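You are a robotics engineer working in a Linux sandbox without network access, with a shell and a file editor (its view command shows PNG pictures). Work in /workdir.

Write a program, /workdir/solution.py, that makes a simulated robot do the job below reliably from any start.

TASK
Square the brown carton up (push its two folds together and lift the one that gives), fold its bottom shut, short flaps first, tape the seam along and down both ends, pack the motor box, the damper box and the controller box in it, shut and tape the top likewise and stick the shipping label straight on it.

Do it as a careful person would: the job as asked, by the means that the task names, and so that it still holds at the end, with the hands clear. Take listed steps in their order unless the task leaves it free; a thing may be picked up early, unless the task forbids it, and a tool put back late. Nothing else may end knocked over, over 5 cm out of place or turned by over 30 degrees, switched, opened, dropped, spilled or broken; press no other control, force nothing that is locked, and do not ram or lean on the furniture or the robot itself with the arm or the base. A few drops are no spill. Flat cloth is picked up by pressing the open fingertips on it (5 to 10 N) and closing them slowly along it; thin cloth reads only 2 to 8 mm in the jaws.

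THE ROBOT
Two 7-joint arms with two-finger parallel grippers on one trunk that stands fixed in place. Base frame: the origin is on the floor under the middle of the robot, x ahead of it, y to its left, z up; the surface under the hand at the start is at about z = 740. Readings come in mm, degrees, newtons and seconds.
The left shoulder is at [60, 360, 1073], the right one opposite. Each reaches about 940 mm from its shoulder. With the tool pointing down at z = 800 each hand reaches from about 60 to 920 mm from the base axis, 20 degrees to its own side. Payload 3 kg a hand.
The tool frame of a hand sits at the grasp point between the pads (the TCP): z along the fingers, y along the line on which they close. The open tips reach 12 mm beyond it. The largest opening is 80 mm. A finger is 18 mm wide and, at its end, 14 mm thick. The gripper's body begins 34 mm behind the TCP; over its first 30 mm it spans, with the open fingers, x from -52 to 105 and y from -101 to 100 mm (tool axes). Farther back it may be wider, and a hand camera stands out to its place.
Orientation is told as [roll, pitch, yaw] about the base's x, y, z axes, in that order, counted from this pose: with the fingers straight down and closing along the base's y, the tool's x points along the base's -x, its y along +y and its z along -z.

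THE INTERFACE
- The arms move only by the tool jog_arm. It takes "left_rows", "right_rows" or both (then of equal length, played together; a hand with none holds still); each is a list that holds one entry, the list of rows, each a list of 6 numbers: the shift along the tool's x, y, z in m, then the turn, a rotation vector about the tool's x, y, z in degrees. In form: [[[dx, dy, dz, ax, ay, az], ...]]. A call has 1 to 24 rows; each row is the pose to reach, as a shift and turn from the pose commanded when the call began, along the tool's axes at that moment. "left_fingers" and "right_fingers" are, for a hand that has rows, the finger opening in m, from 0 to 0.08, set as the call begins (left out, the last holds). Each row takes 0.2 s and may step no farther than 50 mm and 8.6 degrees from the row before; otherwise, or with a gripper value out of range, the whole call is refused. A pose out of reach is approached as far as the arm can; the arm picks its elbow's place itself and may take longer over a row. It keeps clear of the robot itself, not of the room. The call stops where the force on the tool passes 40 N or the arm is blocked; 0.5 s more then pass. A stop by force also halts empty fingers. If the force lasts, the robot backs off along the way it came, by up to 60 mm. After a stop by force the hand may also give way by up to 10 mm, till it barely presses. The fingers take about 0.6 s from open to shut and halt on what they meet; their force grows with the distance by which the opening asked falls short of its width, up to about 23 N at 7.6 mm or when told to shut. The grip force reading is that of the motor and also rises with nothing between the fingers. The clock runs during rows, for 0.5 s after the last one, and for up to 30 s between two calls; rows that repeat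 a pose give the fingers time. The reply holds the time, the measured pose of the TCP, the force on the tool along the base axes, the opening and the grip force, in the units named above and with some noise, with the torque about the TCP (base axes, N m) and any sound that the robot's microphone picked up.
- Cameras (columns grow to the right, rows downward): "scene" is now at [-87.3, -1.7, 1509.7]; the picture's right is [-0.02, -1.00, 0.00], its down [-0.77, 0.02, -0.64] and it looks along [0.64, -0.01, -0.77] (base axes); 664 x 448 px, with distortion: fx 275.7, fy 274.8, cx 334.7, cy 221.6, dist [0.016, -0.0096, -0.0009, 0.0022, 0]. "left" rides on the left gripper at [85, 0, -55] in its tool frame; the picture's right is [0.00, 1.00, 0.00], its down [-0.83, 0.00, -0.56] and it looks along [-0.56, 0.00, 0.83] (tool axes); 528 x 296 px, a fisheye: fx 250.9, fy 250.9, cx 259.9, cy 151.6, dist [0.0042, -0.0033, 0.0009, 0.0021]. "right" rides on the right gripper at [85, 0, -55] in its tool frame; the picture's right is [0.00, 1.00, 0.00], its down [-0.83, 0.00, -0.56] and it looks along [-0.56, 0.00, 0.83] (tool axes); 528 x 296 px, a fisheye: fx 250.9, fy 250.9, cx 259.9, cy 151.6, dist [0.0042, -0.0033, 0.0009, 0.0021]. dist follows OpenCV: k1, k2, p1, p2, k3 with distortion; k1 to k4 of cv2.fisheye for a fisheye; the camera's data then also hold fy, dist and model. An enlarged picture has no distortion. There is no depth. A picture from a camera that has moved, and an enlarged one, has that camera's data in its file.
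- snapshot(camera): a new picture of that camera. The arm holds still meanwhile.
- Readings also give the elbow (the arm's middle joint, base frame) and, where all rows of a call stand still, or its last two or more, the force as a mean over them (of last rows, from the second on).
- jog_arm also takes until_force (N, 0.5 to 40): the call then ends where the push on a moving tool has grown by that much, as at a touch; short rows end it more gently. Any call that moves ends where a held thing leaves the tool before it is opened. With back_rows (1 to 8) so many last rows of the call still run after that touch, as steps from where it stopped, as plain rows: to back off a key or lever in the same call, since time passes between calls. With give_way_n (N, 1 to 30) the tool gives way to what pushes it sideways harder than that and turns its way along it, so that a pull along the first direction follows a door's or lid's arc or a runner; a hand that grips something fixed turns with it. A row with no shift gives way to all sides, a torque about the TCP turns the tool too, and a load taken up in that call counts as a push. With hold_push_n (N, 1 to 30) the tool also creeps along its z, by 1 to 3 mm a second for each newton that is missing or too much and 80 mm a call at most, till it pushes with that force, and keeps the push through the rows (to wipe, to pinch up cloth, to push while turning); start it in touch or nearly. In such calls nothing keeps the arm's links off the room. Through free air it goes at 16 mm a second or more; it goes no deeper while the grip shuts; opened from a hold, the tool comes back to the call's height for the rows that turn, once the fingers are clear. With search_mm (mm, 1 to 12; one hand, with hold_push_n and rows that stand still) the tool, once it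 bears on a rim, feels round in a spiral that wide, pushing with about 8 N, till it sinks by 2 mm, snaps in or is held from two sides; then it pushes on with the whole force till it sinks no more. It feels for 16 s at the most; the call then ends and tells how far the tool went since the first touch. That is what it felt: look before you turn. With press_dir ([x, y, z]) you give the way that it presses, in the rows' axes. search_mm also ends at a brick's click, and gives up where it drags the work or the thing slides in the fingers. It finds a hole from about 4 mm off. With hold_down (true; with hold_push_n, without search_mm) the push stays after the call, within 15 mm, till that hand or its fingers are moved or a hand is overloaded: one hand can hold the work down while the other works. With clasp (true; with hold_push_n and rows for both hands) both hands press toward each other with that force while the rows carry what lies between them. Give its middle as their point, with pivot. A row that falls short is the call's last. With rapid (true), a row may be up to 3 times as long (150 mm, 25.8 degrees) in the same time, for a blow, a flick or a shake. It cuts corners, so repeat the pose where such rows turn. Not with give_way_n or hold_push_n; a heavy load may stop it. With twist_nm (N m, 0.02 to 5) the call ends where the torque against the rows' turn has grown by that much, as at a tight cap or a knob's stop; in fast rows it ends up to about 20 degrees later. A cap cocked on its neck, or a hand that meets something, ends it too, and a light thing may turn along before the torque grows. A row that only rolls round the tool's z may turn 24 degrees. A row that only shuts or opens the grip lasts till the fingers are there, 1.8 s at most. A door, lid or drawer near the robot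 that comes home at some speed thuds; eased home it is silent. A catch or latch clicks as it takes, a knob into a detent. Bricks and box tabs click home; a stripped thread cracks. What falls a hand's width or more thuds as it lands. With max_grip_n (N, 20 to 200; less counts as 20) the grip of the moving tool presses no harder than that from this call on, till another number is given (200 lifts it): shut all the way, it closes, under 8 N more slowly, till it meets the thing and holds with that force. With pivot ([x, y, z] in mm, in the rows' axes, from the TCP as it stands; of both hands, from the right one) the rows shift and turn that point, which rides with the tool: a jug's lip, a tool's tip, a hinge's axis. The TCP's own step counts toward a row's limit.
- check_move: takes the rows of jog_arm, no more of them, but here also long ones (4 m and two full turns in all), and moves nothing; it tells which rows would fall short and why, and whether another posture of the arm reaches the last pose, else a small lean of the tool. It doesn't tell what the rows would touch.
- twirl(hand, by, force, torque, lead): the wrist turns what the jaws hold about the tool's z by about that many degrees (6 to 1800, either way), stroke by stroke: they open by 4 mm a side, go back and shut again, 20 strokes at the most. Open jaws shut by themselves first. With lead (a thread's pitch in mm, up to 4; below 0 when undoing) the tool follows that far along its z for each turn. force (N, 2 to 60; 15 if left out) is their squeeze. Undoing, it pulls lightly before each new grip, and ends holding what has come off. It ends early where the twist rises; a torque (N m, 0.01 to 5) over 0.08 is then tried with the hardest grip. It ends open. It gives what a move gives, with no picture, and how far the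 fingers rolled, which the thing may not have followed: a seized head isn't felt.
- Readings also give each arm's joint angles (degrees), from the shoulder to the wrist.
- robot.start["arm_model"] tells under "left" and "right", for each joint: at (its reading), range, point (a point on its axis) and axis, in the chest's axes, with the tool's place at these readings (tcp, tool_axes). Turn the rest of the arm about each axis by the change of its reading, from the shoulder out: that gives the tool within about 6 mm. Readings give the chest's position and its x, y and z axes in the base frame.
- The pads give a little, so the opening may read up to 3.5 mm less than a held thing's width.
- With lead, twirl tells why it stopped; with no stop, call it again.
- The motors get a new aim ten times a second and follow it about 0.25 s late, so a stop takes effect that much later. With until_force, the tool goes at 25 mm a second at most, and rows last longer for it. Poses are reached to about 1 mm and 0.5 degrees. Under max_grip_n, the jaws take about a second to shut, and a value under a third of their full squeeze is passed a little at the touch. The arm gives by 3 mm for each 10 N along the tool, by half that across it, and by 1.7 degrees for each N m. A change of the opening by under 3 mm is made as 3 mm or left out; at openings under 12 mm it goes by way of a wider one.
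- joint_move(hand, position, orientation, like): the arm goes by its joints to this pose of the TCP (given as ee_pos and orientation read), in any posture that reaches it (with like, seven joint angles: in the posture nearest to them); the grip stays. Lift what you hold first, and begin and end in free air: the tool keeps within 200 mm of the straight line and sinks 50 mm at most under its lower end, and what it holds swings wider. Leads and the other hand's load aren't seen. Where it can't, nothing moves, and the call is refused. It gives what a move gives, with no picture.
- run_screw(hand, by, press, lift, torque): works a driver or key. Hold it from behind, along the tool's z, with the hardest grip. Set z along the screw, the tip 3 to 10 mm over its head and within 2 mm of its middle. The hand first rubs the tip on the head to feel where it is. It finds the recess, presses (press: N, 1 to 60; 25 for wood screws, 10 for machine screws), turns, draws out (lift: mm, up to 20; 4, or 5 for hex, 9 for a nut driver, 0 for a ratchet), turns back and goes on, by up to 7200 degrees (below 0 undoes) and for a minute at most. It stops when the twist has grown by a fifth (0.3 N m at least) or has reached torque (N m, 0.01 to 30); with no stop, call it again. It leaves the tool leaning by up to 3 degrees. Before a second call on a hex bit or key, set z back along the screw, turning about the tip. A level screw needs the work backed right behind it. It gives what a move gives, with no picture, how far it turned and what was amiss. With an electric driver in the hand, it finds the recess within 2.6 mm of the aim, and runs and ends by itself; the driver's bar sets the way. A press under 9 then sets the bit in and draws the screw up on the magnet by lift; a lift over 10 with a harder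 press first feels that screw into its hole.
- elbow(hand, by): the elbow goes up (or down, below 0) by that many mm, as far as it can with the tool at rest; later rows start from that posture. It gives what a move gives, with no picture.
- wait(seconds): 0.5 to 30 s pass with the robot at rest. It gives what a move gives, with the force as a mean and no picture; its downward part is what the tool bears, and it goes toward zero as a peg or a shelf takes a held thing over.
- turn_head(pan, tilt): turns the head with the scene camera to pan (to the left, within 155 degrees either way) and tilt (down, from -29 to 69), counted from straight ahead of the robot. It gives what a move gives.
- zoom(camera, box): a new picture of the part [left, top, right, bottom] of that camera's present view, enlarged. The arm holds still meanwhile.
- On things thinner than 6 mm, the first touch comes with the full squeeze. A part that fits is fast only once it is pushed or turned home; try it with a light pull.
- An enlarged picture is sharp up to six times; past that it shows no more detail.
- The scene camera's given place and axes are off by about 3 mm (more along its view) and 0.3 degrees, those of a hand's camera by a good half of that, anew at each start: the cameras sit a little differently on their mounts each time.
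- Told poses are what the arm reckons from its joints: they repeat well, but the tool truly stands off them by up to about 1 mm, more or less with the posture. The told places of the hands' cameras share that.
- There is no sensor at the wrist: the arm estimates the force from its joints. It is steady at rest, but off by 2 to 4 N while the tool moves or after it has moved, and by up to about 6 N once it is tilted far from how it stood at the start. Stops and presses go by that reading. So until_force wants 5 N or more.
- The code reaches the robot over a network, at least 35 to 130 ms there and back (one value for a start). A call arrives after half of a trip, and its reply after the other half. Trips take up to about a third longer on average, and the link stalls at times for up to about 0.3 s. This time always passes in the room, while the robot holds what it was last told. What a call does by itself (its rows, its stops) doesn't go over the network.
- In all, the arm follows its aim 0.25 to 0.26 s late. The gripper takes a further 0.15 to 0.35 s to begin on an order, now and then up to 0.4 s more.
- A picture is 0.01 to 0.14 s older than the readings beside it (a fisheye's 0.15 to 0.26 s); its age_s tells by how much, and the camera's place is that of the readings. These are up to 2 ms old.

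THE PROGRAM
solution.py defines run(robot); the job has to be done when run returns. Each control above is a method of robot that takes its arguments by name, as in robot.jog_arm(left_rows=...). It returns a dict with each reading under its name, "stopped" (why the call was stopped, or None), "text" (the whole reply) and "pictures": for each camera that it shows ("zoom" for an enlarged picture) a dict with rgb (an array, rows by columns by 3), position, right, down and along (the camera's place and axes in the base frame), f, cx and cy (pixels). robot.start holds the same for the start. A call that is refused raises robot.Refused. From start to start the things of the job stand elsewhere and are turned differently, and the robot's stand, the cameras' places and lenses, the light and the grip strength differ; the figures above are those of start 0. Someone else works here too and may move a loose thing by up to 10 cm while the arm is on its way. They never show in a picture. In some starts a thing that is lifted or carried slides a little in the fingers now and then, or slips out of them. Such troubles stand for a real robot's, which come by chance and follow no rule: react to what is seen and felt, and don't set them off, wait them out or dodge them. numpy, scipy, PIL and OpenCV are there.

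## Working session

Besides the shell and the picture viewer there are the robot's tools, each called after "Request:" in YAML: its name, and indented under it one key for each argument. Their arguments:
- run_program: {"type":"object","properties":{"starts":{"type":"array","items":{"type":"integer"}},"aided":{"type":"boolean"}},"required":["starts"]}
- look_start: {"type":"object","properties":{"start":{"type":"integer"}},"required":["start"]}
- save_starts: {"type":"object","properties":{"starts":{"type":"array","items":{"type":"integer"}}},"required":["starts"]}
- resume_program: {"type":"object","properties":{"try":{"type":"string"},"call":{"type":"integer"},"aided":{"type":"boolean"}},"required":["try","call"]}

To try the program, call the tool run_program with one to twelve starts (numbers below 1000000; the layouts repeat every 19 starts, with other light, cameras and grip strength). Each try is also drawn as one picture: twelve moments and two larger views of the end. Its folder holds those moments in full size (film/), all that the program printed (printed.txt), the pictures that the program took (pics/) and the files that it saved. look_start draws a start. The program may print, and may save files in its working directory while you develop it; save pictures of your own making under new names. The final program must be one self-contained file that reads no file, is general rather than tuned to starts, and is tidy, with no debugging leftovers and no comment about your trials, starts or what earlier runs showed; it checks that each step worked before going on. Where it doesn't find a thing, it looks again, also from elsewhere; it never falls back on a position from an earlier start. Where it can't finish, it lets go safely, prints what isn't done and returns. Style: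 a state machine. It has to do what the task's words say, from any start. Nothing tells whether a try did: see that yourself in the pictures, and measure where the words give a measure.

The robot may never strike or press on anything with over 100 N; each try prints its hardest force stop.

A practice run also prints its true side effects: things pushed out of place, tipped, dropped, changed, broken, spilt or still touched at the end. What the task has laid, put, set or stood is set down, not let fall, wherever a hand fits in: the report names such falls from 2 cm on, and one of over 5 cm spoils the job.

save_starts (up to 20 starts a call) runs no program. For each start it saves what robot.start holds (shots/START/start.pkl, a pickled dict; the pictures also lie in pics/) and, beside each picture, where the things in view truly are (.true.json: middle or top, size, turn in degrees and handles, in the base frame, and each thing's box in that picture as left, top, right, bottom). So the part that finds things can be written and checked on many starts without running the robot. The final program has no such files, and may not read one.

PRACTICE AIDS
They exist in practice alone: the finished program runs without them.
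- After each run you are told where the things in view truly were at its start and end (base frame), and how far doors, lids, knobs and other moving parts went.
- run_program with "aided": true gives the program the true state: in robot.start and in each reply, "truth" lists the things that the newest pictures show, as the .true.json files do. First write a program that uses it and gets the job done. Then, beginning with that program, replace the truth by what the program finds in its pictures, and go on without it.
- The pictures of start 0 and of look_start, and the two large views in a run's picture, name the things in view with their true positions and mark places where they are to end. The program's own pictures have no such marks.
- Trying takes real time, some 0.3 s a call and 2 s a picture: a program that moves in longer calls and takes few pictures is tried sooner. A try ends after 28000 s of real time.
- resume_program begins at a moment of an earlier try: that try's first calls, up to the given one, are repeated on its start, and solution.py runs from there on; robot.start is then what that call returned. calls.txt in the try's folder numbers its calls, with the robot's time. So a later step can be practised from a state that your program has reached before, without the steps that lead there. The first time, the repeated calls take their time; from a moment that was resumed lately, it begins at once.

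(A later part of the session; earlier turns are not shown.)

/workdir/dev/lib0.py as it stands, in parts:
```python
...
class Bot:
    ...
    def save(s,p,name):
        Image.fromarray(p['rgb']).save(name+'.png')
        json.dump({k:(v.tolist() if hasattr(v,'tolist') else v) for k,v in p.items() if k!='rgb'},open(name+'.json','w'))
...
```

Request:
run_program:
  starts: [138,157,167,161,170,165]

```text
start 138: the program ran to its end; ended at 1174 s after 515 calls; force stops 0; side effects: none; picture: runs/113_start138/film.png
truly, at the start (base frame, mm): brown carton middle [605.0, -264.0, 742.0], turned -85.0 degrees; motor box middle [489.0, -48.0, 765.0], turned 121.0 degrees; brown carton inside top [561.0, -268.0, 818.0], turned -85.0 degrees; damper box middle [478.0, 47.0, 757.0], turned 40.0 degrees; controller box middle [583.0, 98.0, 755.0], turned 84.0 degrees; shipping label middle [697.0, -33.0, 815.0], turned -106.0 degrees; label feeder middle [723.0, -40.0, 777.0], turned -106.0 degrees; brown carton back bottom flap middle [529.0, -421.0, 751.0], turned to 0.0 degrees (shut 90.0, open 0.0); brown carton back wall middle [618.0, -414.0, 751.0], turned to 178.0 degrees (shut 90.0, open 0.0); brown carton front bottom flap middle [517.0, -272.0, 742.0], turned to 0.0 degrees (shut 90.0, open 0.0); brown carton back top flap middle [706.0, -406.0, 751.0], turned to 0.0 degrees (shut 90.0, open 0.0); brown carton left bottom flap middle [518.0, -236.0, 748.0], turned to 0.0 degrees (shut 90.0, open 0.0); brown carton left wall middle [603.0, -229.0, 748.0], turned to 2.0 degrees (shut 90.0, open 0.0); outgoing parcel middle [945.0, 45.0, 775.0], turned -86.0 degrees; landing cloth middle [545.0, 239.0, 760.0], its own corners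 [[571.0, 339.0, 741.0], [606.0, 260.0, 756.0], [576.0, 188.0, 782.0], [428.0, 276.0, 741.0]], 23% lying open; brown carton front top flap middle [694.0, -257.0, 742.0], turned to 0.0 degrees (shut 90.0, open 0.0)
truly, at the end (base frame, mm): brown carton middle [571.0, -286.0, 792.0], turned -150.0 degrees; motor box middle [508.0, -181.0, 768.0], turned -151.0 degrees; brown carton inside top [533.0, -220.0, 748.0], turned -150.0 degrees; damper box middle [540.0, -238.0, 761.0], turned -151.0 degrees; controller box middle [517.0, -197.0, 808.0], turned 119.0 degrees; shipping label middle [511.0, -192.0, 845.0], turned 120.0 degrees; brown carton right top flap middle [466.0, -257.0, 837.0], turned to 93.1 degrees (shut 90.0, open 0.0); lens filter tin middle [495.0, 575.0, 761.0], turned -90.0 degrees; spare battery middle [495.0, 670.0, 762.0], turned -90.0 degrees; brown carton front top flap middle [552.0, -253.0, 843.0], turned to 90.2 degrees (shut 90.0, open 0.0); spare motor middle [495.0, 480.0, 763.0], turned -90.0 degrees; brown carton right wall middle [433.0, -277.0, 792.0], turned to 87.5 degrees (shut 90.0, open 0.0); spare battery middle [600.0, 623.0, 762.0], turned -90.0 degrees; wind meter middle [600.0, 528.0, 760.0], turned -90.0 degrees; brown carton back top flap middle [508.0, -189.0, 843.0], turned to 90.4 degrees (shut 90.0, open 0.0); red tape gun middle [612.0, -671.0, 769.0], turned 2.0 degrees
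truly, parts that move: brown carton back bottom flap turns from 90 (shut) to 0 (open) degrees: 0 at the start, -2 to 90.4 on the way, 90 at the end; brown carton back wall turns from 90 (shut) to 0 (open) degrees: 178 at the start, 45 to 178 on the way, 92.5 at the end; brown carton front bottom flap turns from 90 (shut) to 0 (open) degrees: 0 at the start, 0 to 90.4 on the way, 90 at the end; brown carton back top flap turns from 90 (shut) to 0 (open) degrees: 0 at the start, -80.1 to 90.4 on the way, 90.4 at the end; brown carton left bottom flap turns from 90 (shut) to 0 (open) degrees: 0 at the start, 0 to 160.6 on the way, 90.9 at the end; brown carton left wall turns from 90 (shut) to 0 (open) degrees: 2 at the start, 2 to 135 on the way, 87.5 at the end; brown carton front top flap turns from 90 (shut) to 0 (open) degrees: 0 at the start, -80.9 to 90.4 on the way, 90.2 at the end; brown carton right bottom flap turns from 90 (shut) to 0 (open) degrees: -0 at the start, -0 to 156.1 on the way, 89.8 at the end
clear_table: the damper box is not in the hand
tape: stopped in row 9 (right hand): the held thing left the tool; the commanded pose is now the measured one
All done.

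start 157: the program ran to its end; ended at 1082 s after 462 calls; force stops 0; side effects: none; picture: runs/113_start157/film.png
truly, at the start (base frame, mm): brown carton middle [605.0, -264.0, 742.0], turned -85.0 degrees; motor box middle [489.0, -48.0, 765.0], turned 121.0 degrees; brown carton inside top [561.0, -268.0, 818.0], turned -85.0 degrees; damper box middle [478.0, 47.0, 757.0], turned 40.0 degrees; controller box middle [583.0, 98.0, 755.0], turned 84.0 degrees; shipping label middle [697.0, -33.0, 815.0], turned -106.0 degrees; landing cloth middle [545.0, 239.0, 760.0], its own corners [[571.0, 339.0, 741.0], [606.0, 260.0, 756.0], [576.0, 188.0, 782.0], [428.0, 276.0, 741.0]], 23% lying open; brown carton back bottom flap middle [529.0, -421.0, 751.0], turned to 0.0 degrees (shut 90.0, open 0.0); label feeder middle [723.0, -40.0, 777.0], turned -106.0 degrees; brown carton back wall middle [618.0, -414.0, 751.0], turned to 178.0 degrees (shut 90.0, open 0.0); brown carton front bottom flap middle [517.0, -272.0, 742.0], turned to 0.0 degrees (shut 90.0, open 0.0); brown carton back top flap middle [706.0, -406.0, 751.0], turned to 0.0 degrees (shut 90.0, open 0.0); brown carton left bottom flap middle [518.0, -236.0, 748.0], turned to 0.0 degrees (shut 90.0, open 0.0); red tape gun middle [603.0, -654.0, 769.0], turned 11.0 degrees; brown carton left wall middle [603.0, -229.0, 748.0], turned to 2.0 degrees (shut 90.0, open 0.0); brown carton front top flap middle [694.0, -257.0, 742.0], turned to 0.0 degrees (shut 90.0, open 0.0)
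truly, at the end (base frame, mm): brown carton middle [588.0, -350.0, 792.0], turned -155.0 degrees; motor box middle [536.0, -241.0, 768.0], turned 25.0 degrees; brown carton inside top [556.0, -280.0, 748.0], turned -155.0 degrees; damper box middle [564.0, -301.0, 761.0], turned -155.0 degrees; controller box middle [543.0, -254.0, 808.0], turned 115.0 degrees; shipping label middle [539.0, -247.0, 845.0], turned 115.0 degrees; brown carton right top flap middle [485.0, -311.0, 837.0], turned to 92.5 degrees (shut 90.0, open 0.0); brown carton front top flap middle [572.0, -315.0, 843.0], turned to 90.2 degrees (shut 90.0, open 0.0); brown carton right wall middle [451.0, -329.0, 792.0], turned to 87.5 degrees (shut 90.0, open 0.0); lens filter tin middle [495.0, 575.0, 761.0], turned -90.0 degrees; spare battery middle [495.0, 670.0, 762.0], turned -90.0 degrees; brown carton back top flap middle [534.0, -248.0, 843.0], turned to 90.3 degrees (shut 90.0, open 0.0); spare motor middle [495.0, 480.0, 763.0], turned -90.0 degrees; spare battery middle [600.0, 623.0, 762.0], turned -90.0 degrees; brown carton left top flap middle [621.0, -252.0, 837.0], turned to 93.6 degrees (shut 90.0, open 0.0); wind meter middle [600.0, 528.0, 760.0], turned -90.0 degrees
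truly, parts that move: brown carton back bottom flap turns from 90 (shut) to 0 (open) degrees: 0 at the start, -2.1 to 90.4 on the way, 90 at the end; brown carton back wall turns from 90 (shut) to 0 (open) degrees: 178 at the start, 45 to 178 on the way, 92.5 at the end; brown carton front bottom flap turns from 90 (shut) to 0 (open) degrees: 0 at the start, 0 to 90.4 on the way, 90 at the end; brown carton back top flap turns from 90 (shut) to 0 (open) degrees: 0 at the start, -80 to 90.4 on the way, 90.3 at the end; brown carton left bottom flap turns from 90 (shut) to 0 (open) degrees: 0 at the start, 0 to 160.9 on the way, 91.2 at the end; brown carton left wall turns from 90 (shut) to 0 (open) degrees: 2 at the start, 2 to 135 on the way, 87.5 at the end; brown carton front top flap turns from 90 (shut) to 0 (open) degrees: 0 at the start, -80.5 to 90.4 on the way, 90.2 at the end; brown carton right bottom flap turns from 90 (shut) to 0 (open) degrees: -0 at the start, -0 to 156 on the way, 89.8 at the end
All done.

start 167: the program ran to its end; ended at 1085 s after 484 calls; force stops 0; side effects: none; picture: runs/113_start167/film.png
truly, at the start (base frame, mm): brown carton middle [723.0, -158.0, 742.0], turned -93.0 degrees; motor box middle [499.0, -25.0, 765.0], turned -103.0 degrees; brown carton inside top [678.0, -156.0, 818.0], turned -93.0 degrees; damper box middle [505.0, 152.0, 757.0], turned 55.0 degrees; controller box middle [609.0, 59.0, 755.0], turned -87.0 degrees; shipping label middle [767.0, 56.0, 815.0], turned -85.0 degrees; landing cloth middle [595.0, 289.0, 760.0], its own corners [[621.0, 389.0, 741.0], [656.0, 310.0, 756.0], [626.0, 238.0, 782.0], [478.0, 326.0, 741.0]], 23% lying open; brown carton back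 bottom flap middle [627.0, -303.0, 751.0], turned to 0.0 degrees (shut 90.0, open 0.0); brown carton right bottom flap middle [630.0, -339.0, 744.0], turned to -0.0 degrees (shut 90.0, open 0.0); brown carton back wall middle [716.0, -307.0, 751.0], turned to 178.0 degrees (shut 90.0, open 0.0); label feeder middle [793.0, 58.0, 777.0], turned -85.0 degrees; brown carton front bottom flap middle [634.0, -154.0, 742.0], turned to 0.0 degrees (shut 90.0, open 0.0); brown carton back top flap middle [805.0, -311.0, 751.0], turned to 0.0 degrees (shut 90.0, open 0.0); red tape gun middle [660.0, -573.0, 769.0], turned 11.0 degrees; brown carton left bottom flap middle [639.0, -119.0, 748.0], turned to 0.0 degrees (shut 90.0, open 0.0); spare motor middle [545.0, 530.0, 763.0], turned -90.0 degrees
truly, at the end (base frame, mm): brown carton middle [617.0, -288.0, 792.0], turned -151.0 degrees; motor box middle [557.0, -188.0, 768.0], turned -60.0 degrees; brown carton inside top [580.0, -221.0, 748.0], turned -151.0 degrees; damper box middle [592.0, -247.0, 761.0], turned 30.0 degrees; controller box middle [566.0, -202.0, 808.0], turned -61.0 degrees; shipping label middle [561.0, -198.0, 845.0], turned 118.0 degrees; brown carton right top flap middle [512.0, -258.0, 837.0], turned to 92.6 degrees (shut 90.0, open 0.0); lens filter tin middle [545.0, 625.0, 761.0], turned -90.0 degrees; brown carton right wall middle [479.0, -277.0, 792.0], turned to 87.5 degrees (shut 90.0, open 0.0); spare motor middle [545.0, 530.0, 763.0], turned -90.0 degrees; brown carton front top flap middle [598.0, -255.0, 843.0], turned to 90.2 degrees (shut 90.0, open 0.0); spare battery middle [545.0, 720.0, 762.0], turned -90.0 degrees; brown carton back top flap middle [555.0, -191.0,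 843.0], turned to 90.3 degrees (shut 90.0, open 0.0); red tape gun middle [660.0, -578.0, 769.0], turned 10.0 degrees; wind meter middle [650.0, 578.0, 760.0], turned -90.0 degrees; spare battery middle [650.0, 673.0, 762.0], turned -90.0 degrees
truly, parts that move: brown carton back bottom flap turns from 90 (shut) to 0 (open) degrees: 0 at the start, -2.1 to 90.4 on the way, 90 at the end; brown carton right bottom flap turns from 90 (shut) to 0 (open) degrees: -0 at the start, -0 to 161.3 on the way, 91.4 at the end; brown carton back wall turns from 90 (shut) to 0 (open) degrees: 178 at the start, 45 to 178 on the way, 92.5 at the end; brown carton front bottom flap turns from 90 (shut) to 0 (open) degrees: 0 at the start, 0 to 90.3 on the way, 90 at the end; brown carton back top flap turns from 90 (shut) to 0 (open) degrees: 0 at the start, -78.5 to 90.4 on the way, 90.3 at the end; brown carton left bottom flap turns from 90 (shut) to 0 (open) degrees: 0 at the start, 0 to 154.7 on the way, 89.7 at the end; brown carton left wall turns from 90 (shut) to 0 (open) degrees: 2 at the start, 2 to 135 on the way, 87.5 at the end; brown carton left top flap turns from 90 (shut) to 0 (open) degrees: 0 at the start, 0 to 157.8 on the way, 92.4 at the end
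pack: stopped in row 4 (right hand): the force on the tool changed by as much as was asked; the commanded pose now lies on the row's line, as far along as the tool got
All done.

start 161: the program ran to its end; ended at 1141 s after 482 calls; force stops 1, the hardest at 40 N; side effects: none; picture: runs/113_start161/film.png
truly, at the start (base frame, mm): brown carton middle [638.0, -94.0, 742.0], turned -77.0 degrees; motor box middle [510.0, 64.0, 765.0], turned 148.0 degrees; brown carton inside top [594.0, -104.0, 818.0], turned -77.0 degrees; damper box middle [456.0, 223.0, 757.0], turned -165.0 degrees; controller box middle [604.0, 165.0, 755.0], turned 85.0 degrees; shipping label middle [713.0, 153.0, 815.0], turned -97.0 degrees; brown carton front bottom flap middle [551.0, -114.0, 742.0], turned to 0.0 degrees (shut 90.0, open 0.0); brown carton left bottom flap middle [547.0, -79.0, 748.0], turned to 0.0 degrees (shut 90.0, open 0.0); landing cloth middle [545.0, 389.0, 760.0], its own corners [[571.0, 489.0, 741.0], [606.0, 409.0, 756.0], [576.0, 338.0, 782.0], [428.0, 425.0, 741.0]], 23% lying open; brown carton back bottom flap middle [585.0, -260.0, 751.0], turned to 0.0 degrees (shut 90.0, open 0.0); brown carton left wall middle [630.0, -60.0, 748.0], turned to 2.0 degrees (shut 90.0, open 0.0); brown carton back wall middle [671.0, -240.0, 751.0], turned to 178.0 degrees (shut 90.0, open 0.0); brown carton left top flap middle [713.0, -41.0, 748.0], turned to 0.0 degrees (shut 90.0, open 0.0); brown carton front top flap middle [724.0, -74.0, 742.0], turned to 0.0 degrees (shut 90.0, open 0.0); label feeder middle [738.0, 150.0, 777.0], turned -97.0 degrees; brown carton back top flap middle [758.0, -220.0, 751.0], turned to 0.0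 degrees (shut 90.0, open 0.0)
truly, at the end (base frame, mm): brown carton middle [593.0, -185.0, 792.0], turned -146.0 degrees; motor box middle [523.0, -88.0, 768.0], turned -147.0 degrees; brown carton inside top [549.0, -121.0, 748.0], turned -146.0 degrees; damper box middle [561.0, -143.0, 761.0], turned -145.0 degrees; controller box middle [534.0, -103.0, 808.0], turned 124.0 degrees; shipping label middle [527.0, -98.0, 845.0], turned 125.0 degrees; spare motor middle [495.0, 630.0, 763.0], turned -90.0 degrees; lens filter tin middle [495.0, 725.0, 761.0], turned -90.0 degrees; red tape gun middle [600.0, -463.0, 769.0], turned 31.0 degrees; wind meter middle [600.0, 678.0, 760.0], turned -90.0 degrees; spare battery middle [495.0, 820.0, 762.0], turned -90.0 degrees; brown carton right top flap middle [485.0, -163.0, 838.0], turned to 91.9 degrees (shut 90.0, open 0.0); landing cloth middle [545.0, 389.0, 760.0], its own corners [[571.0, 489.0, 741.0], [606.0, 409.0, 756.0], [576.0, 338.0, 782.0], [428.0, 425.0, 741.0]], 23% lying open; spare battery middle [600.0, 773.0, 762.0], turned -90.0 degrees
truly, parts that move: brown carton front bottom flap turns from 90 (shut) to 0 (open) degrees: 0 at the start, 0 to 90.4 on the way, 90 at the end; brown carton left bottom flap turns from 90 (shut) to 0 (open) degrees: 0 at the start, 0 to 158.2 on the way, 89.7 at the end; brown carton back bottom flap turns from 90 (shut) to 0 (open) degrees: 0 at the start, -2.3 to 90.4 on the way, 90 at the end; brown carton left wall turns from 90 (shut) to 0 (open) degrees: 2 at the start, 2 to 135 on the way, 87.5 at the end; brown carton back wall turns from 90 (shut) to 0 (open) degrees: 178 at the start, 45 to 178 on the way, 92.5 at the end; brown carton left top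 flap turns from 90 (shut) to 0 (open) degrees: 0 at the start, 0 to 159.2 on the way, 93.3 at the end; brown carton front top flap turns from 90 (shut) to 0 (open) degrees: 0 at the start, -80.7 to 90.4 on the way, 90.2 at the end; brown carton back top flap turns from 90 (shut) to 0 (open) degrees: 0 at the start, -79.3 to 90.4 on the way, 90.3 at the end
clear_table: stopped in row 7 (left hand): the force on the tool changed by as much as was asked; the commanded pose now lies on the row's line, as far along as the tool got
clear_table: the controller box has moved
All done.

start 170: the program ran to its end; ended at 1206 s after 509 calls; force stops 0; side effects: none; picture: runs/113_start170/film.png
truly, at the start (base frame, mm): brown carton middle [523.0, -67.0, 742.0], turned -86.0 degrees; motor box middle [333.0, 97.0, 765.0], turned 139.0 degrees; brown carton inside top [479.0, -71.0, 818.0], turned -86.0 degrees; damper box middle [363.0, 200.0, 757.0], turned 145.0 degrees; controller box middle [476.0, 135.0, 755.0], turned -130.0 degrees; shipping label middle [619.0, 131.0, 815.0], turned -54.0 degrees; brown carton back wall middle [534.0, -217.0, 751.0], turned to 178.0 degrees (shut 90.0, open 0.0); brown carton back top flap middle [623.0, -210.0, 751.0], turned to 0.0 degrees (shut 90.0, open 0.0); brown carton back bottom flap middle [446.0, -223.0, 751.0], turned to 0.0 degrees (shut 90.0, open 0.0); brown carton left wall middle [520.0, -32.0, 748.0], turned to 2.0 degrees (shut 90.0, open 0.0); brown carton front top flap middle [612.0, -61.0, 742.0], turned to 0.0 degrees (shut 90.0, open 0.0); brown carton front bottom flap middle [435.0, -74.0, 742.0], turned to 0.0 degrees (shut 90.0, open 0.0); brown carton left top flap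 middle [605.0, -26.0, 748.0], turned to 0.0 degrees (shut 90.0, open 0.0); carton leaflet middle [792.0, -168.0, 873.0], turned -92.0 degrees; brown carton left bottom flap middle [436.0, -39.0, 748.0], turned to 0.0 degrees (shut 90.0, open 0.0); label feeder middle [640.0, 147.0, 777.0], turned -54.0 degrees
truly, at the end (base frame, mm): brown carton middle [556.0, -163.0, 792.0], turned -145.0 degrees; motor box middle [487.0, -70.0, 768.0], turned 125.0 degrees; brown carton inside top [513.0, -100.0, 748.0], turned -145.0 degrees; damper box middle [525.0, -126.0, 761.0], turned 34.0 degrees; controller box middle [497.0, -84.0, 808.0], turned -55.0 degrees; shipping label middle [491.0, -79.0, 845.0], turned 124.0 degrees; spare motor middle [395.0, 630.0, 763.0], turned -90.0 degrees; red tape gun middle [510.0, -467.0, 769.0], turned 25.0 degrees; lens filter tin middle [395.0, 725.0, 761.0], turned -90.0 degrees; wind meter middle [500.0, 678.0, 760.0], turned -90.0 degrees; spare battery middle [500.0, 773.0, 762.0], turned -90.0 degrees; spare battery middle [395.0, 820.0, 762.0], turned -90.0 degrees; landing cloth middle [445.0, 389.0, 760.0], its own corners [[471.0, 489.0, 741.0], [506.0, 410.0, 756.0], [475.0, 332.0, 783.0], [328.0, 426.0, 741.0]], 23% lying open
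truly, parts that move: brown carton back wall turns from 90 (shut) to 0 (open) degrees: 178 at the start, 45 to 178 on the way, 92.5 at the end; brown carton back top flap turns from 90 (shut) to 0 (open) degrees: 0 at the start, -80.1 to 90.4 on the way, 90.4 at the end; brown carton back bottom flap turns from 90 (shut) to 0 (open) degrees: 0 at the start, -2.2 to 90.3 on the way, 90 at the end; brown carton left wall turns from 90 (shut) to 0 (open) degrees: 2 at the start, 2 to 135 on the way, 87.5 at the end; brown carton front top flap turns from 90 (shut) to 0 (open) degrees: 0 at the start, -80.8 to 90.4 on the way, 90.2 at the end; brown carton front bottom flap turns from 90 (shut) to 0 (open) degrees: 0 at the start, 0 to 90.4 on the way, 90 at the end; brown carton left top flap turns from 90 (shut) to 0 (open) degrees: 0 at the start, 0 to 158.6 on the way, 93 at the end; brown carton left bottom flap turns from 90 (shut) to 0 (open) degrees: 0 at the start, 0 to 161.2 on the way, 91.3 at the end
clear_table: stopped in row 9 (right hand): the held thing left the tool; the commanded pose is now the measured one
pack: the motor box has moved
All done.

start 165: the program ran to its end; ended at 1085 s after 493 calls; force stops 0; side effects: none; picture: runs/113_start165/film.png
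truly, at the start (base frame, mm): motor box middle [486.0, -31.0, 765.0], turned 13.0 degrees; brown carton inside top [682.0, -204.0, 818.0], turned -137.0 degrees; damper box middle [485.0, 60.0, 757.0], turned -35.0 degrees; controller box middle [604.0, 16.0, 755.0], turned -109.0 degrees; shipping label middle [740.0, 5.0, 815.0], turned -90.0 degrees; brown carton back bottom flap middle [542.0, -273.0, 751.0], turned to 0.0 degrees (shut 90.0, open 0.0); brown carton right bottom flap middle [519.0, -300.0, 744.0], turned to -0.0 degrees (shut 90.0, open 0.0); brown carton back wall middle [602.0, -339.0, 751.0], turned to 178.0 degrees (shut 90.0, open 0.0); landing cloth middle [595.0, 239.0, 760.0], its own corners [[621.0, 339.0, 741.0], [656.0, 260.0, 756.0], [626.0, 188.0, 782.0], [478.0, 276.0, 741.0]], 23% lying open; brown carton back top flap middle [662.0, -404.0, 751.0], turned to 0.0 degrees (shut 90.0, open 0.0); brown carton front bottom flap middle [652.0, -172.0, 742.0], turned to 0.0 degrees (shut 90.0, open 0.0); label feeder middle [766.0, 5.0, 777.0], turned -90.0 degrees; brown carton left bottom flap middle [681.0, -151.0, 748.0], turned to 0.0 degrees (shut 90.0, open 0.0); brown carton left wall middle [738.0, -214.0, 748.0], turned to 2.0 degrees (shut 90.0, open 0.0); brown carton front top flap middle [773.0, -303.0, 742.0], turned to 0.0 degrees (shut 90.0, open 0.0); brown carton left top flap middle [796.0, -276.0, 748.0], turned to 0.0 degrees (shut 90.0, open 0.0)
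truly, at the end (base frame, mm): brown carton middle [615.0, -329.0, 792.0], turned -155.0 degrees; motor box middle [562.0, -220.0, 768.0], turned 24.0 degrees; brown carton inside top [583.0, -259.0, 748.0], turned -155.0 degrees; damper box middle [588.0, -278.0, 761.0], turned -156.0 degrees; controller box middle [568.0, -235.0, 808.0], turned 115.0 degrees; shipping label middle [561.0, -227.0, 845.0], turned 114.0 degrees; brown carton right top flap middle [512.0, -290.0, 837.0], turned to 92.9 degrees (shut 90.0, open 0.0); brown carton right wall middle [478.0, -307.0, 792.0], turned to 87.5 degrees (shut 90.0, open 0.0); brown carton front top flap middle [599.0, -294.0, 843.0], turned to 90.2 degrees (shut 90.0, open 0.0); lens filter tin middle [545.0, 575.0, 761.0], turned -90.0 degrees; spare battery middle [545.0, 670.0, 762.0], turned -90.0 degrees; brown carton back top flap middle [561.0, -227.0, 843.0], turned to 90.3 degrees (shut 90.0, open 0.0); spare motor middle [545.0, 480.0, 763.0], turned -90.0 degrees; brown carton right bottom flap middle [512.0, -290.0, 745.0], turned to 89.7 degrees (shut 90.0, open 0.0); spare battery middle [650.0, 623.0, 762.0], turned -90.0 degrees; brown carton left top flap middle [647.0, -231.0, 837.0], turned to 92.9 degrees (shut 90.0, open 0.0)
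truly, parts that move: brown carton back bottom flap turns from 90 (shut) to 0 (open) degrees: 0 at the start, -2.1 to 90.4 on the way, 90 at the end; brown carton right bottom flap turns from 90 (shut) to 0 (open) degrees: -0 at the start, -0 to 157.5 on the way, 89.7 at the end; brown carton back wall turns from 90 (shut) to 0 (open) degrees: 178 at the start, 45 to 178 on the way, 92.5 at the end; brown carton back top flap turns from 90 (shut) to 0 (open) degrees: 0 at the start, -79.4 to 90.4 on the way, 90.3 at the end; brown carton front bottom flap turns from 90 (shut) to 0 (open) degrees: 0 at the start, 0 to 90.4 on the way, 90 at the end; brown carton left bottom flap turns from 90 (shut) to 0 (open) degrees: 0 at the start, 0 to 156.5 on the way, 89.7 at the end; brown carton left wall turns from 90 (shut) to 0 (open) degrees: 2 at the start, 2 to 135 on the way, 87.5 at the end; brown carton front top flap turns from 90 (shut) to 0 (open) degrees: 0 at the start, -80.2 to 90.4 on the way, 90.2 at the end
All done.
```

```bash
cd /workdir && cp solution.py dev/final_113.py; cat dev/proof.py; ls runs | tail -20
```

```text
"""python dev/proof.py run -> tmp/proof.png : per start, the tape checks (near, far) of bottom and top and the last look."""
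import sys,glob,json,re,os
import numpy as np
from PIL import Image,ImageDraw
dirs=sorted(glob.glob(f'/workdir/runs/{sys.argv[1]}_start*'),key=lambda d:int(d.split('start')[1]))
if len(sys.argv)>2: dirs=[d for d in dirs if d.split('start')[1] in sys.argv[2:]]
S=200
sheet=Image.new('RGB',(S*8,S*len(dirs)))
for r,d in enumerate(dirs):
    js=sorted(glob.glob(d+'/pics/*_zoom.json'))
    info=[json.load(open(j)) for j in js]
    def scene(i): return abs(i['position'][2]-1510)<60 and i['position'][0]<50
    f=[i.get('f',i.get('fx')) for i in info]
    fo=min(f[k] for k in range(len(js)) if scene(info[k]))
    checks=[k for k in range(len(js)) if scene(info[k]) and f[k]>fo*1.6]
    pick=[]
    for k in ([checks[0],checks[-1]] if checks else []): pick+=[k,k-2,k-1]
    pick+=[len(js)-2,len(js)-1]
    for c,k in enumerate(pick):
        im=Image.open(js[k][:-5]+'.png').convert('RGB'); w,h=im.size
        m=0.12 if c in(1,4,6,7) else 0
        im=im.crop((int(w*m),int(h*m),int(w*(1-m)),int(h*(1-m)))); im.thumbnail((S,S),Image.LANCZOS); sheet.paste(im,(c*S,r*S))
    ImageDraw.Draw(sheet).text((2,r*S+2),d.split('start')[1]+f' ({len(checks)})',fill='yellow')
sheet.save('/workdir/tmp/proof.png')
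108_start114
109_start115
110_start114
111_start114
112_start129
112_start130
112_start131
112_start132
112_start135
112_start136
112_start138
112_start142
112_start144
112_start152
113_start138
113_start157
113_start161
113_start165
113_start167
113_start170
```

```bash
cd /workdir && cat dev/log.py | head -30; grep -n -i "40 N\|passed\|force on the tool" runs/113_start161/calls.txt | cut -c1-260 | head; ls runs/113_start161; python dev/proof.py 113
```

```text
"""python dev/log.py run [from_call [to_call]] [-q] [-a]"""
import sys,glob,re
a=[x for x in sys.argv[1:] if x[0]!='-']; run=sorted(glob.glob(f'/workdir/runs/{a[0]}*'))[0]; lo=int(a[1]) if len(a)>1 else 0; hi=int(a[2]) if len(a)>2 else 1e9; n=0; skip=False
for l in open(run+'/moves.txt'):
    l=l.rstrip(); m=re.match(r'(\d+) ',l)
    if m: n=int(m[1])
    if l.startswith('=='): n=int(l.split()[-1])
    if not lo<=n<=hi: continue
    if l.startswith('      true'):
        if skip: continue
    else: skip='-a' not in sys.argv and 'FAILED' not in l and (l.startswith(('    spot ','    see_bench')) or l.startswith('    see ') and prev.startswith('    spot ')); prev=l
    if skip: continue
    if '-s' in sys.argv and m and '!!' not in l and 'REFUSED' not in l: continue
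    if '-q' not in sys.argv: l=re.sub(r' q\[[^]]*\]','',l)
    l=re.sub(r'^(\d+) [\d.]+ (jo[gi]) ',lambda m:m[1]+(' J ' if m[2]=='joi' else ' '),l).replace(' (the readings are from after the stop); the commanded pose is now the measured one','')
    print(l[:260])
calls.txt
film
film.png
pics
printed.txt
solution.py
```

View /workdir/tmp/proof.png

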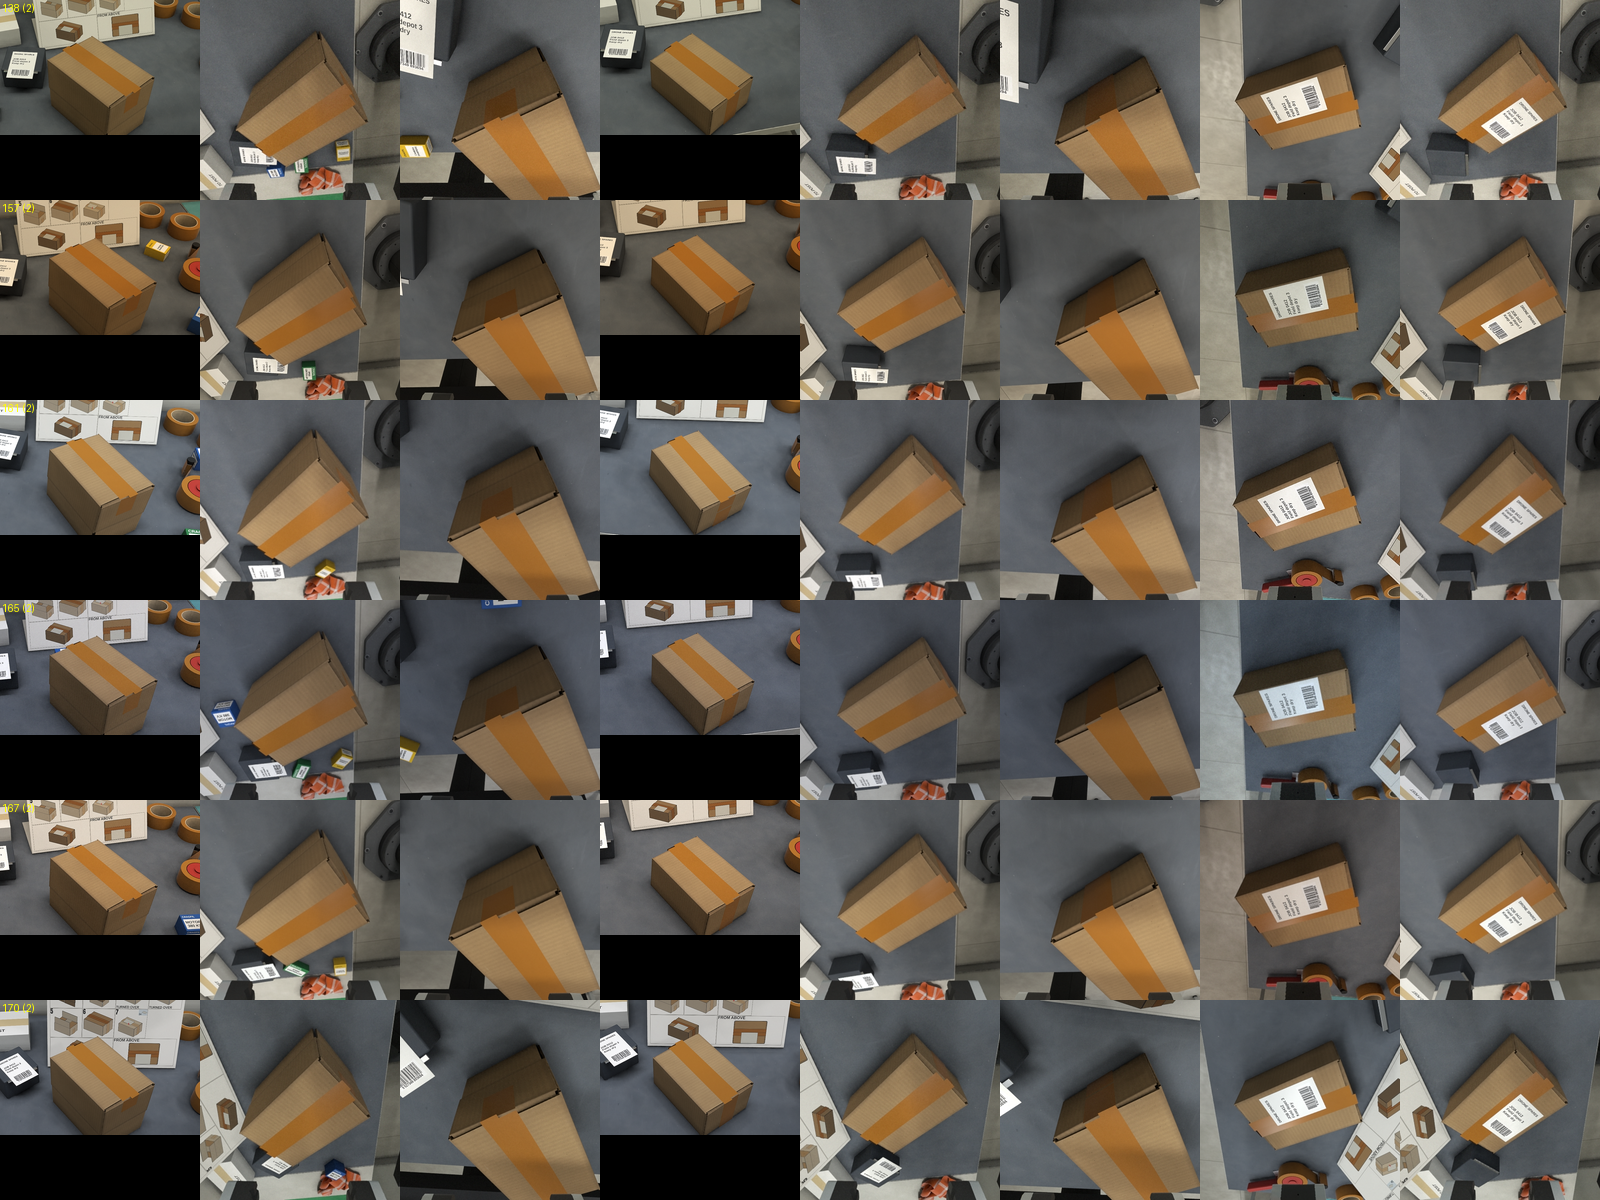

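```bash
cd /workdir && head -c 1500 runs/113_start161/calls.txt; echo; grep -n -i "stop" runs/113_start161/calls.txt | cut -c1-300 | head -20
```

```text
1 2.4 s joint_move
2 5.2 s joint_move
3 5.3 s zoom
4 10.7 s joint_move
5 12.9 s joint_move
6 13.0 s zoom
7 13.1 s zoom
8 16.7 s joint_move
9 18.6 s joint_move
10 18.7 s zoom
11 48.4 s joint_move
12 49.5 s jog_arm
13 49.6 s zoom
14 51.1 s jog_arm
15 54.0 s jog_arm
16 55.8 s jog_arm
17 61.2 s jog_arm
18 63.6 s jog_arm
19 65.0 s jog_arm
20 66.6 s jog_arm
21 67.8 s jog_arm
22 69.8 s jog_arm
23 74.4 s joint_move
24 75.6 s jog_arm
25 75.7 s zoom
26 77.6 s jog_arm
27 79.8 s jog_arm
28 81.6 s jog_arm
29 85.8 s jog_arm
30 87.2 s jog_arm
31 88.8 s jog_arm
32 89.9 s jog_arm
33 92.0 s jog_arm
34 96.9 s joint_move
35 100.3 s joint_move
36 101.5 s jog_arm
37 101.6 s zoom
38 103.3 s jog_arm
39 106.1 s jog_arm
40 107.9 s jog_arm
41 109.9 s jog_arm
42 113.2 s joint_move
43 113.3 s zoom
44 118.6 s joint_move
45 121.5 s joint_move
46 121.7 s zoom
47 121.8 s zoom
48 131.2 s joint_move
49 134.6 s joint_move
50 135.9 s jog_arm
51 136.0 s zoom
52 138.3 s jog_arm
53 141.3 s jog_arm
54 143.9 s jog_arm
55 145.7 s jog_arm
56 147.7 s jog_arm
57 148.6 s joint_move
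58 149.9 s jog_arm
59 150.0 s zoom
60 151.8 s jog_arm
61 153.0 s jog_arm
62 155.6 s joint_move
63 165.6 s joint_move
64 167.0 s jog_arm
65 167.1 s zoom
66 168.7 s jog_arm
67 170.9 s jog_arm
68 172.5 s jog_arm
69 178.0 s jog_arm
70 181.2 s jog_arm
71 182.6 s jog_arm
72 184.2 s jog_arm
73 185.4 s jog_arm
74 187.4 s jog_arm
75 191.7 s joint_move
76 194.7 s joint_move
77 194.8 s zoom
78 194.9 s zoom
79 201.0 s joint_move
80 203.3 s joint_move
81 20
```

```bash
cd /workdir && cat src/e_arms.py
```

```text
# ---------------------------------------------------------------- moving

GIVE = 0.3
WARY = {"until_force": 14}
FINGERS_DOWN = np.diag([-1.0, 1, -1])
REST = {"left": (np.array([390.0, 600, 1120]), pitched(heading(150))),
        "right": (np.array([430.0, -500, 1120]), pitched(heading(-135)))}


class Slip(Trouble):
    """What a hand held has left it."""


class Arms:
    """Both arms, moved by poses in the base frame."""

    def __init__(self, robot):
        self.robot = robot
        self.reading = robot.start
        self.aim = {hand: self.pose(hand) for hand in HANDS}
        self.heard = Counter()

    def pose(self, hand):
        axes = Rotation.from_euler("xyz", self.reading[f"{hand}_orientation"], degrees=True).as_matrix()
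        return np.array(self.reading[f"{hand}_ee_pos"], float), axes @ FINGERS_DOWN

    def force(self, hand):
        return np.array(self.reading[f"{hand}_wrist_force"], float)

    def width(self, hand):
        return self.reading[f"{hand}_grip_width"]

    def settle(self, reply, aims):
        """Take in a move's reply; raise if the move did not get through."""
        self.reading = reply
        self.aim.update(aims)
        for sounds in re.findall("heard: (.*)", reply["text"]):
            self.heard.update(re.findall(r"\w+", sounds))
        astray = "out of reach" in reply["text"] and any(
            np.linalg.norm(self.pose(hand)[0] - aim[0]) > 8 for hand, aim in aims.items())
        if reply["stopped"] or astray:
            self.aim.update({hand: self.pose(hand) for hand in aims})
            reason = reply["stopped"] or "a pose was out of reach"
            raise Slip(reason) if "left the tool" in reason else Trouble(reason)

    def glide(self, step=40, swing=7, grip=None, mode=(), **ways):
        """Take one hand, or both in step, through poses: at most `step` and `swing` a row."""
        paths = {hand: [self.aim[hand]] for hand in ways}
        for goals in zip(*ways.values()):
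            legs = [(hand, paths[hand][-1], goal) for hand, goal in zip(ways, goals)]
            rows = int(np.ceil(max(max(1, np.linalg.norm(b[0] - a[0]) / step,
                                       np.degrees(Rotation.from_matrix(a[1].T @ b[1]).magnitude()) / swing)
                                   for _, a, b in legs)))
            for hand, a, b in legs:
                paths[hand] += [between(a, b, (row + 1) / rows) for row in range(rows)]
        for first in range(1, len(paths[next(iter(ways))]), 24):
            call, aims = dict(mode), {}
            for hand, path in paths.items():
                (origin, axes), poses = self.aim[hand], path[first:first + 24]
                call[f"{hand}_rows"] = [[
                    (axes.T @ (point - origin) / 1000).tolist()
                    + Rotation.from_matrix(axes.T @ turned).as_rotvec(degrees=True).tolist()
                    for point, turned in poses]]
                if grip is not None and first == 1:
                    call[f"{hand}_fingers"] = min(80.0, grip) / 1000
                aims[hand] = poses[-1]
            self.settle(self.robot.jog_arm(**call), aims)

    def move(self, hand, *poses, **how):
        self.glide(**{hand: poses}, **how)

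    def press(self, hand, force, *poses, **how):
        """Go through poses, creeping along the fingers so as to press with a force."""
        self.move(hand, *poses, mode={"hold_push_n": force}, **how)
        point, axes = self.aim[hand]
        creep = (self.pose(hand)[0] - point - GIVE * self.force(hand)) @ axes[:, 2]
        self.aim[hand] = point + creep * axes[:, 2], axes

    def lower(self, hand, pose):
        """Go down to a pose with something in the hand, or until that stands on something."""
        try:
            self.move(hand, pose, step=5, mode=WARY)
        except Trouble:
            if self.aim[hand][0][2] > pose[0][2] + 25:
                raise

    def bear_down(self, hand, force):
        """Let a hand rise or sink till it bears down with a force; tell how far it rose."""
        point, axes = self.aim[hand]
        self.move(hand, *[self.aim[hand]] * 8, mode={"hold_push_n": force, "press_dir": (axes.T @ -Z).tolist()})
        rise = (self.pose(hand)[0] - point - GIVE / 2 * self.force(hand))[2]
        self.aim[hand] = point + rise * Z, axes
        return rise

    def move_both(self, pose_of, thing, *keys, **how):
        """Both hands through the poses that pose_of(thing, hand, *key) gives."""
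        self.glide(**{hand: [pose_of(thing, hand, *key) for key in keys] for hand in HANDS}, **how)

    def shift(self, hand, *shifts, **how):
        self.move(hand, *[shifted(self.aim[hand], shift) for shift in shifts], **how)

    def grip(self, hand, opening):
        self.move(hand, *[self.aim[hand]] * 3, grip=opening)
        return self.width(hand)

    def travel(self, hand, poses, then=None):
        """Go through free air to the first of some poses that has a way, in the posture for the pose to come."""
        for pose in poses:
            angles = Rotation.from_matrix(pose[1] @ FINGERS_DOWN).as_euler("xyz", degrees=True)
            try:
                reply = self.robot.joint_move(hand=hand, position=pose[0].tolist(), orientation=angles.tolist(),
                                              like=best_posture(hand, then or pose).tolist())
            except self.robot.Refused:
                continue
            return self.settle(reply, {hand: pose})
        raise Trouble(f"the {hand} arm finds no way there")

    def raise_elbow(self, hand):
        self.settle(self.robot.elbow(hand=hand, by=150), {})

    def rest(self, *hands):
        for hand in hands:
            if np.linalg.norm(self.aim[hand][0] - REST[hand][0]) > 1:
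                self.travel(hand, [REST[hand]])
```

```bash
cd /workdir && ls runs/113_start161/pics | grep zoom.png | head -16; python - <<'E'
from PIL import Image
import glob
f=sorted(glob.glob('/workdir/runs/113_start161/pics/*_zoom.png'))[3:15]
S=Image.new('RGB',(1600,900))
from PIL import ImageDraw
for i,p in enumerate(f):
    im=Image.open(p).convert('RGB'); im.thumbnail((400,300)); ImageDraw.Draw(im).text((2,2),p[-12:-9],fill='yellow'); S.paste(im,(i%4*400,i//4*300))
S.save('/workdir/tmp/a.png')
E
```

```text
004_zoom.png
008_zoom.png
009_zoom.png
013_zoom.png
017_zoom.png
033_zoom.png
049_zoom.png
057_zoom.png
061_zoom.png
062_zoom.png
067_zoom.png
077_zoom.png
085_zoom.png
099_zoom.png
100_zoom.png
112_zoom.png
```

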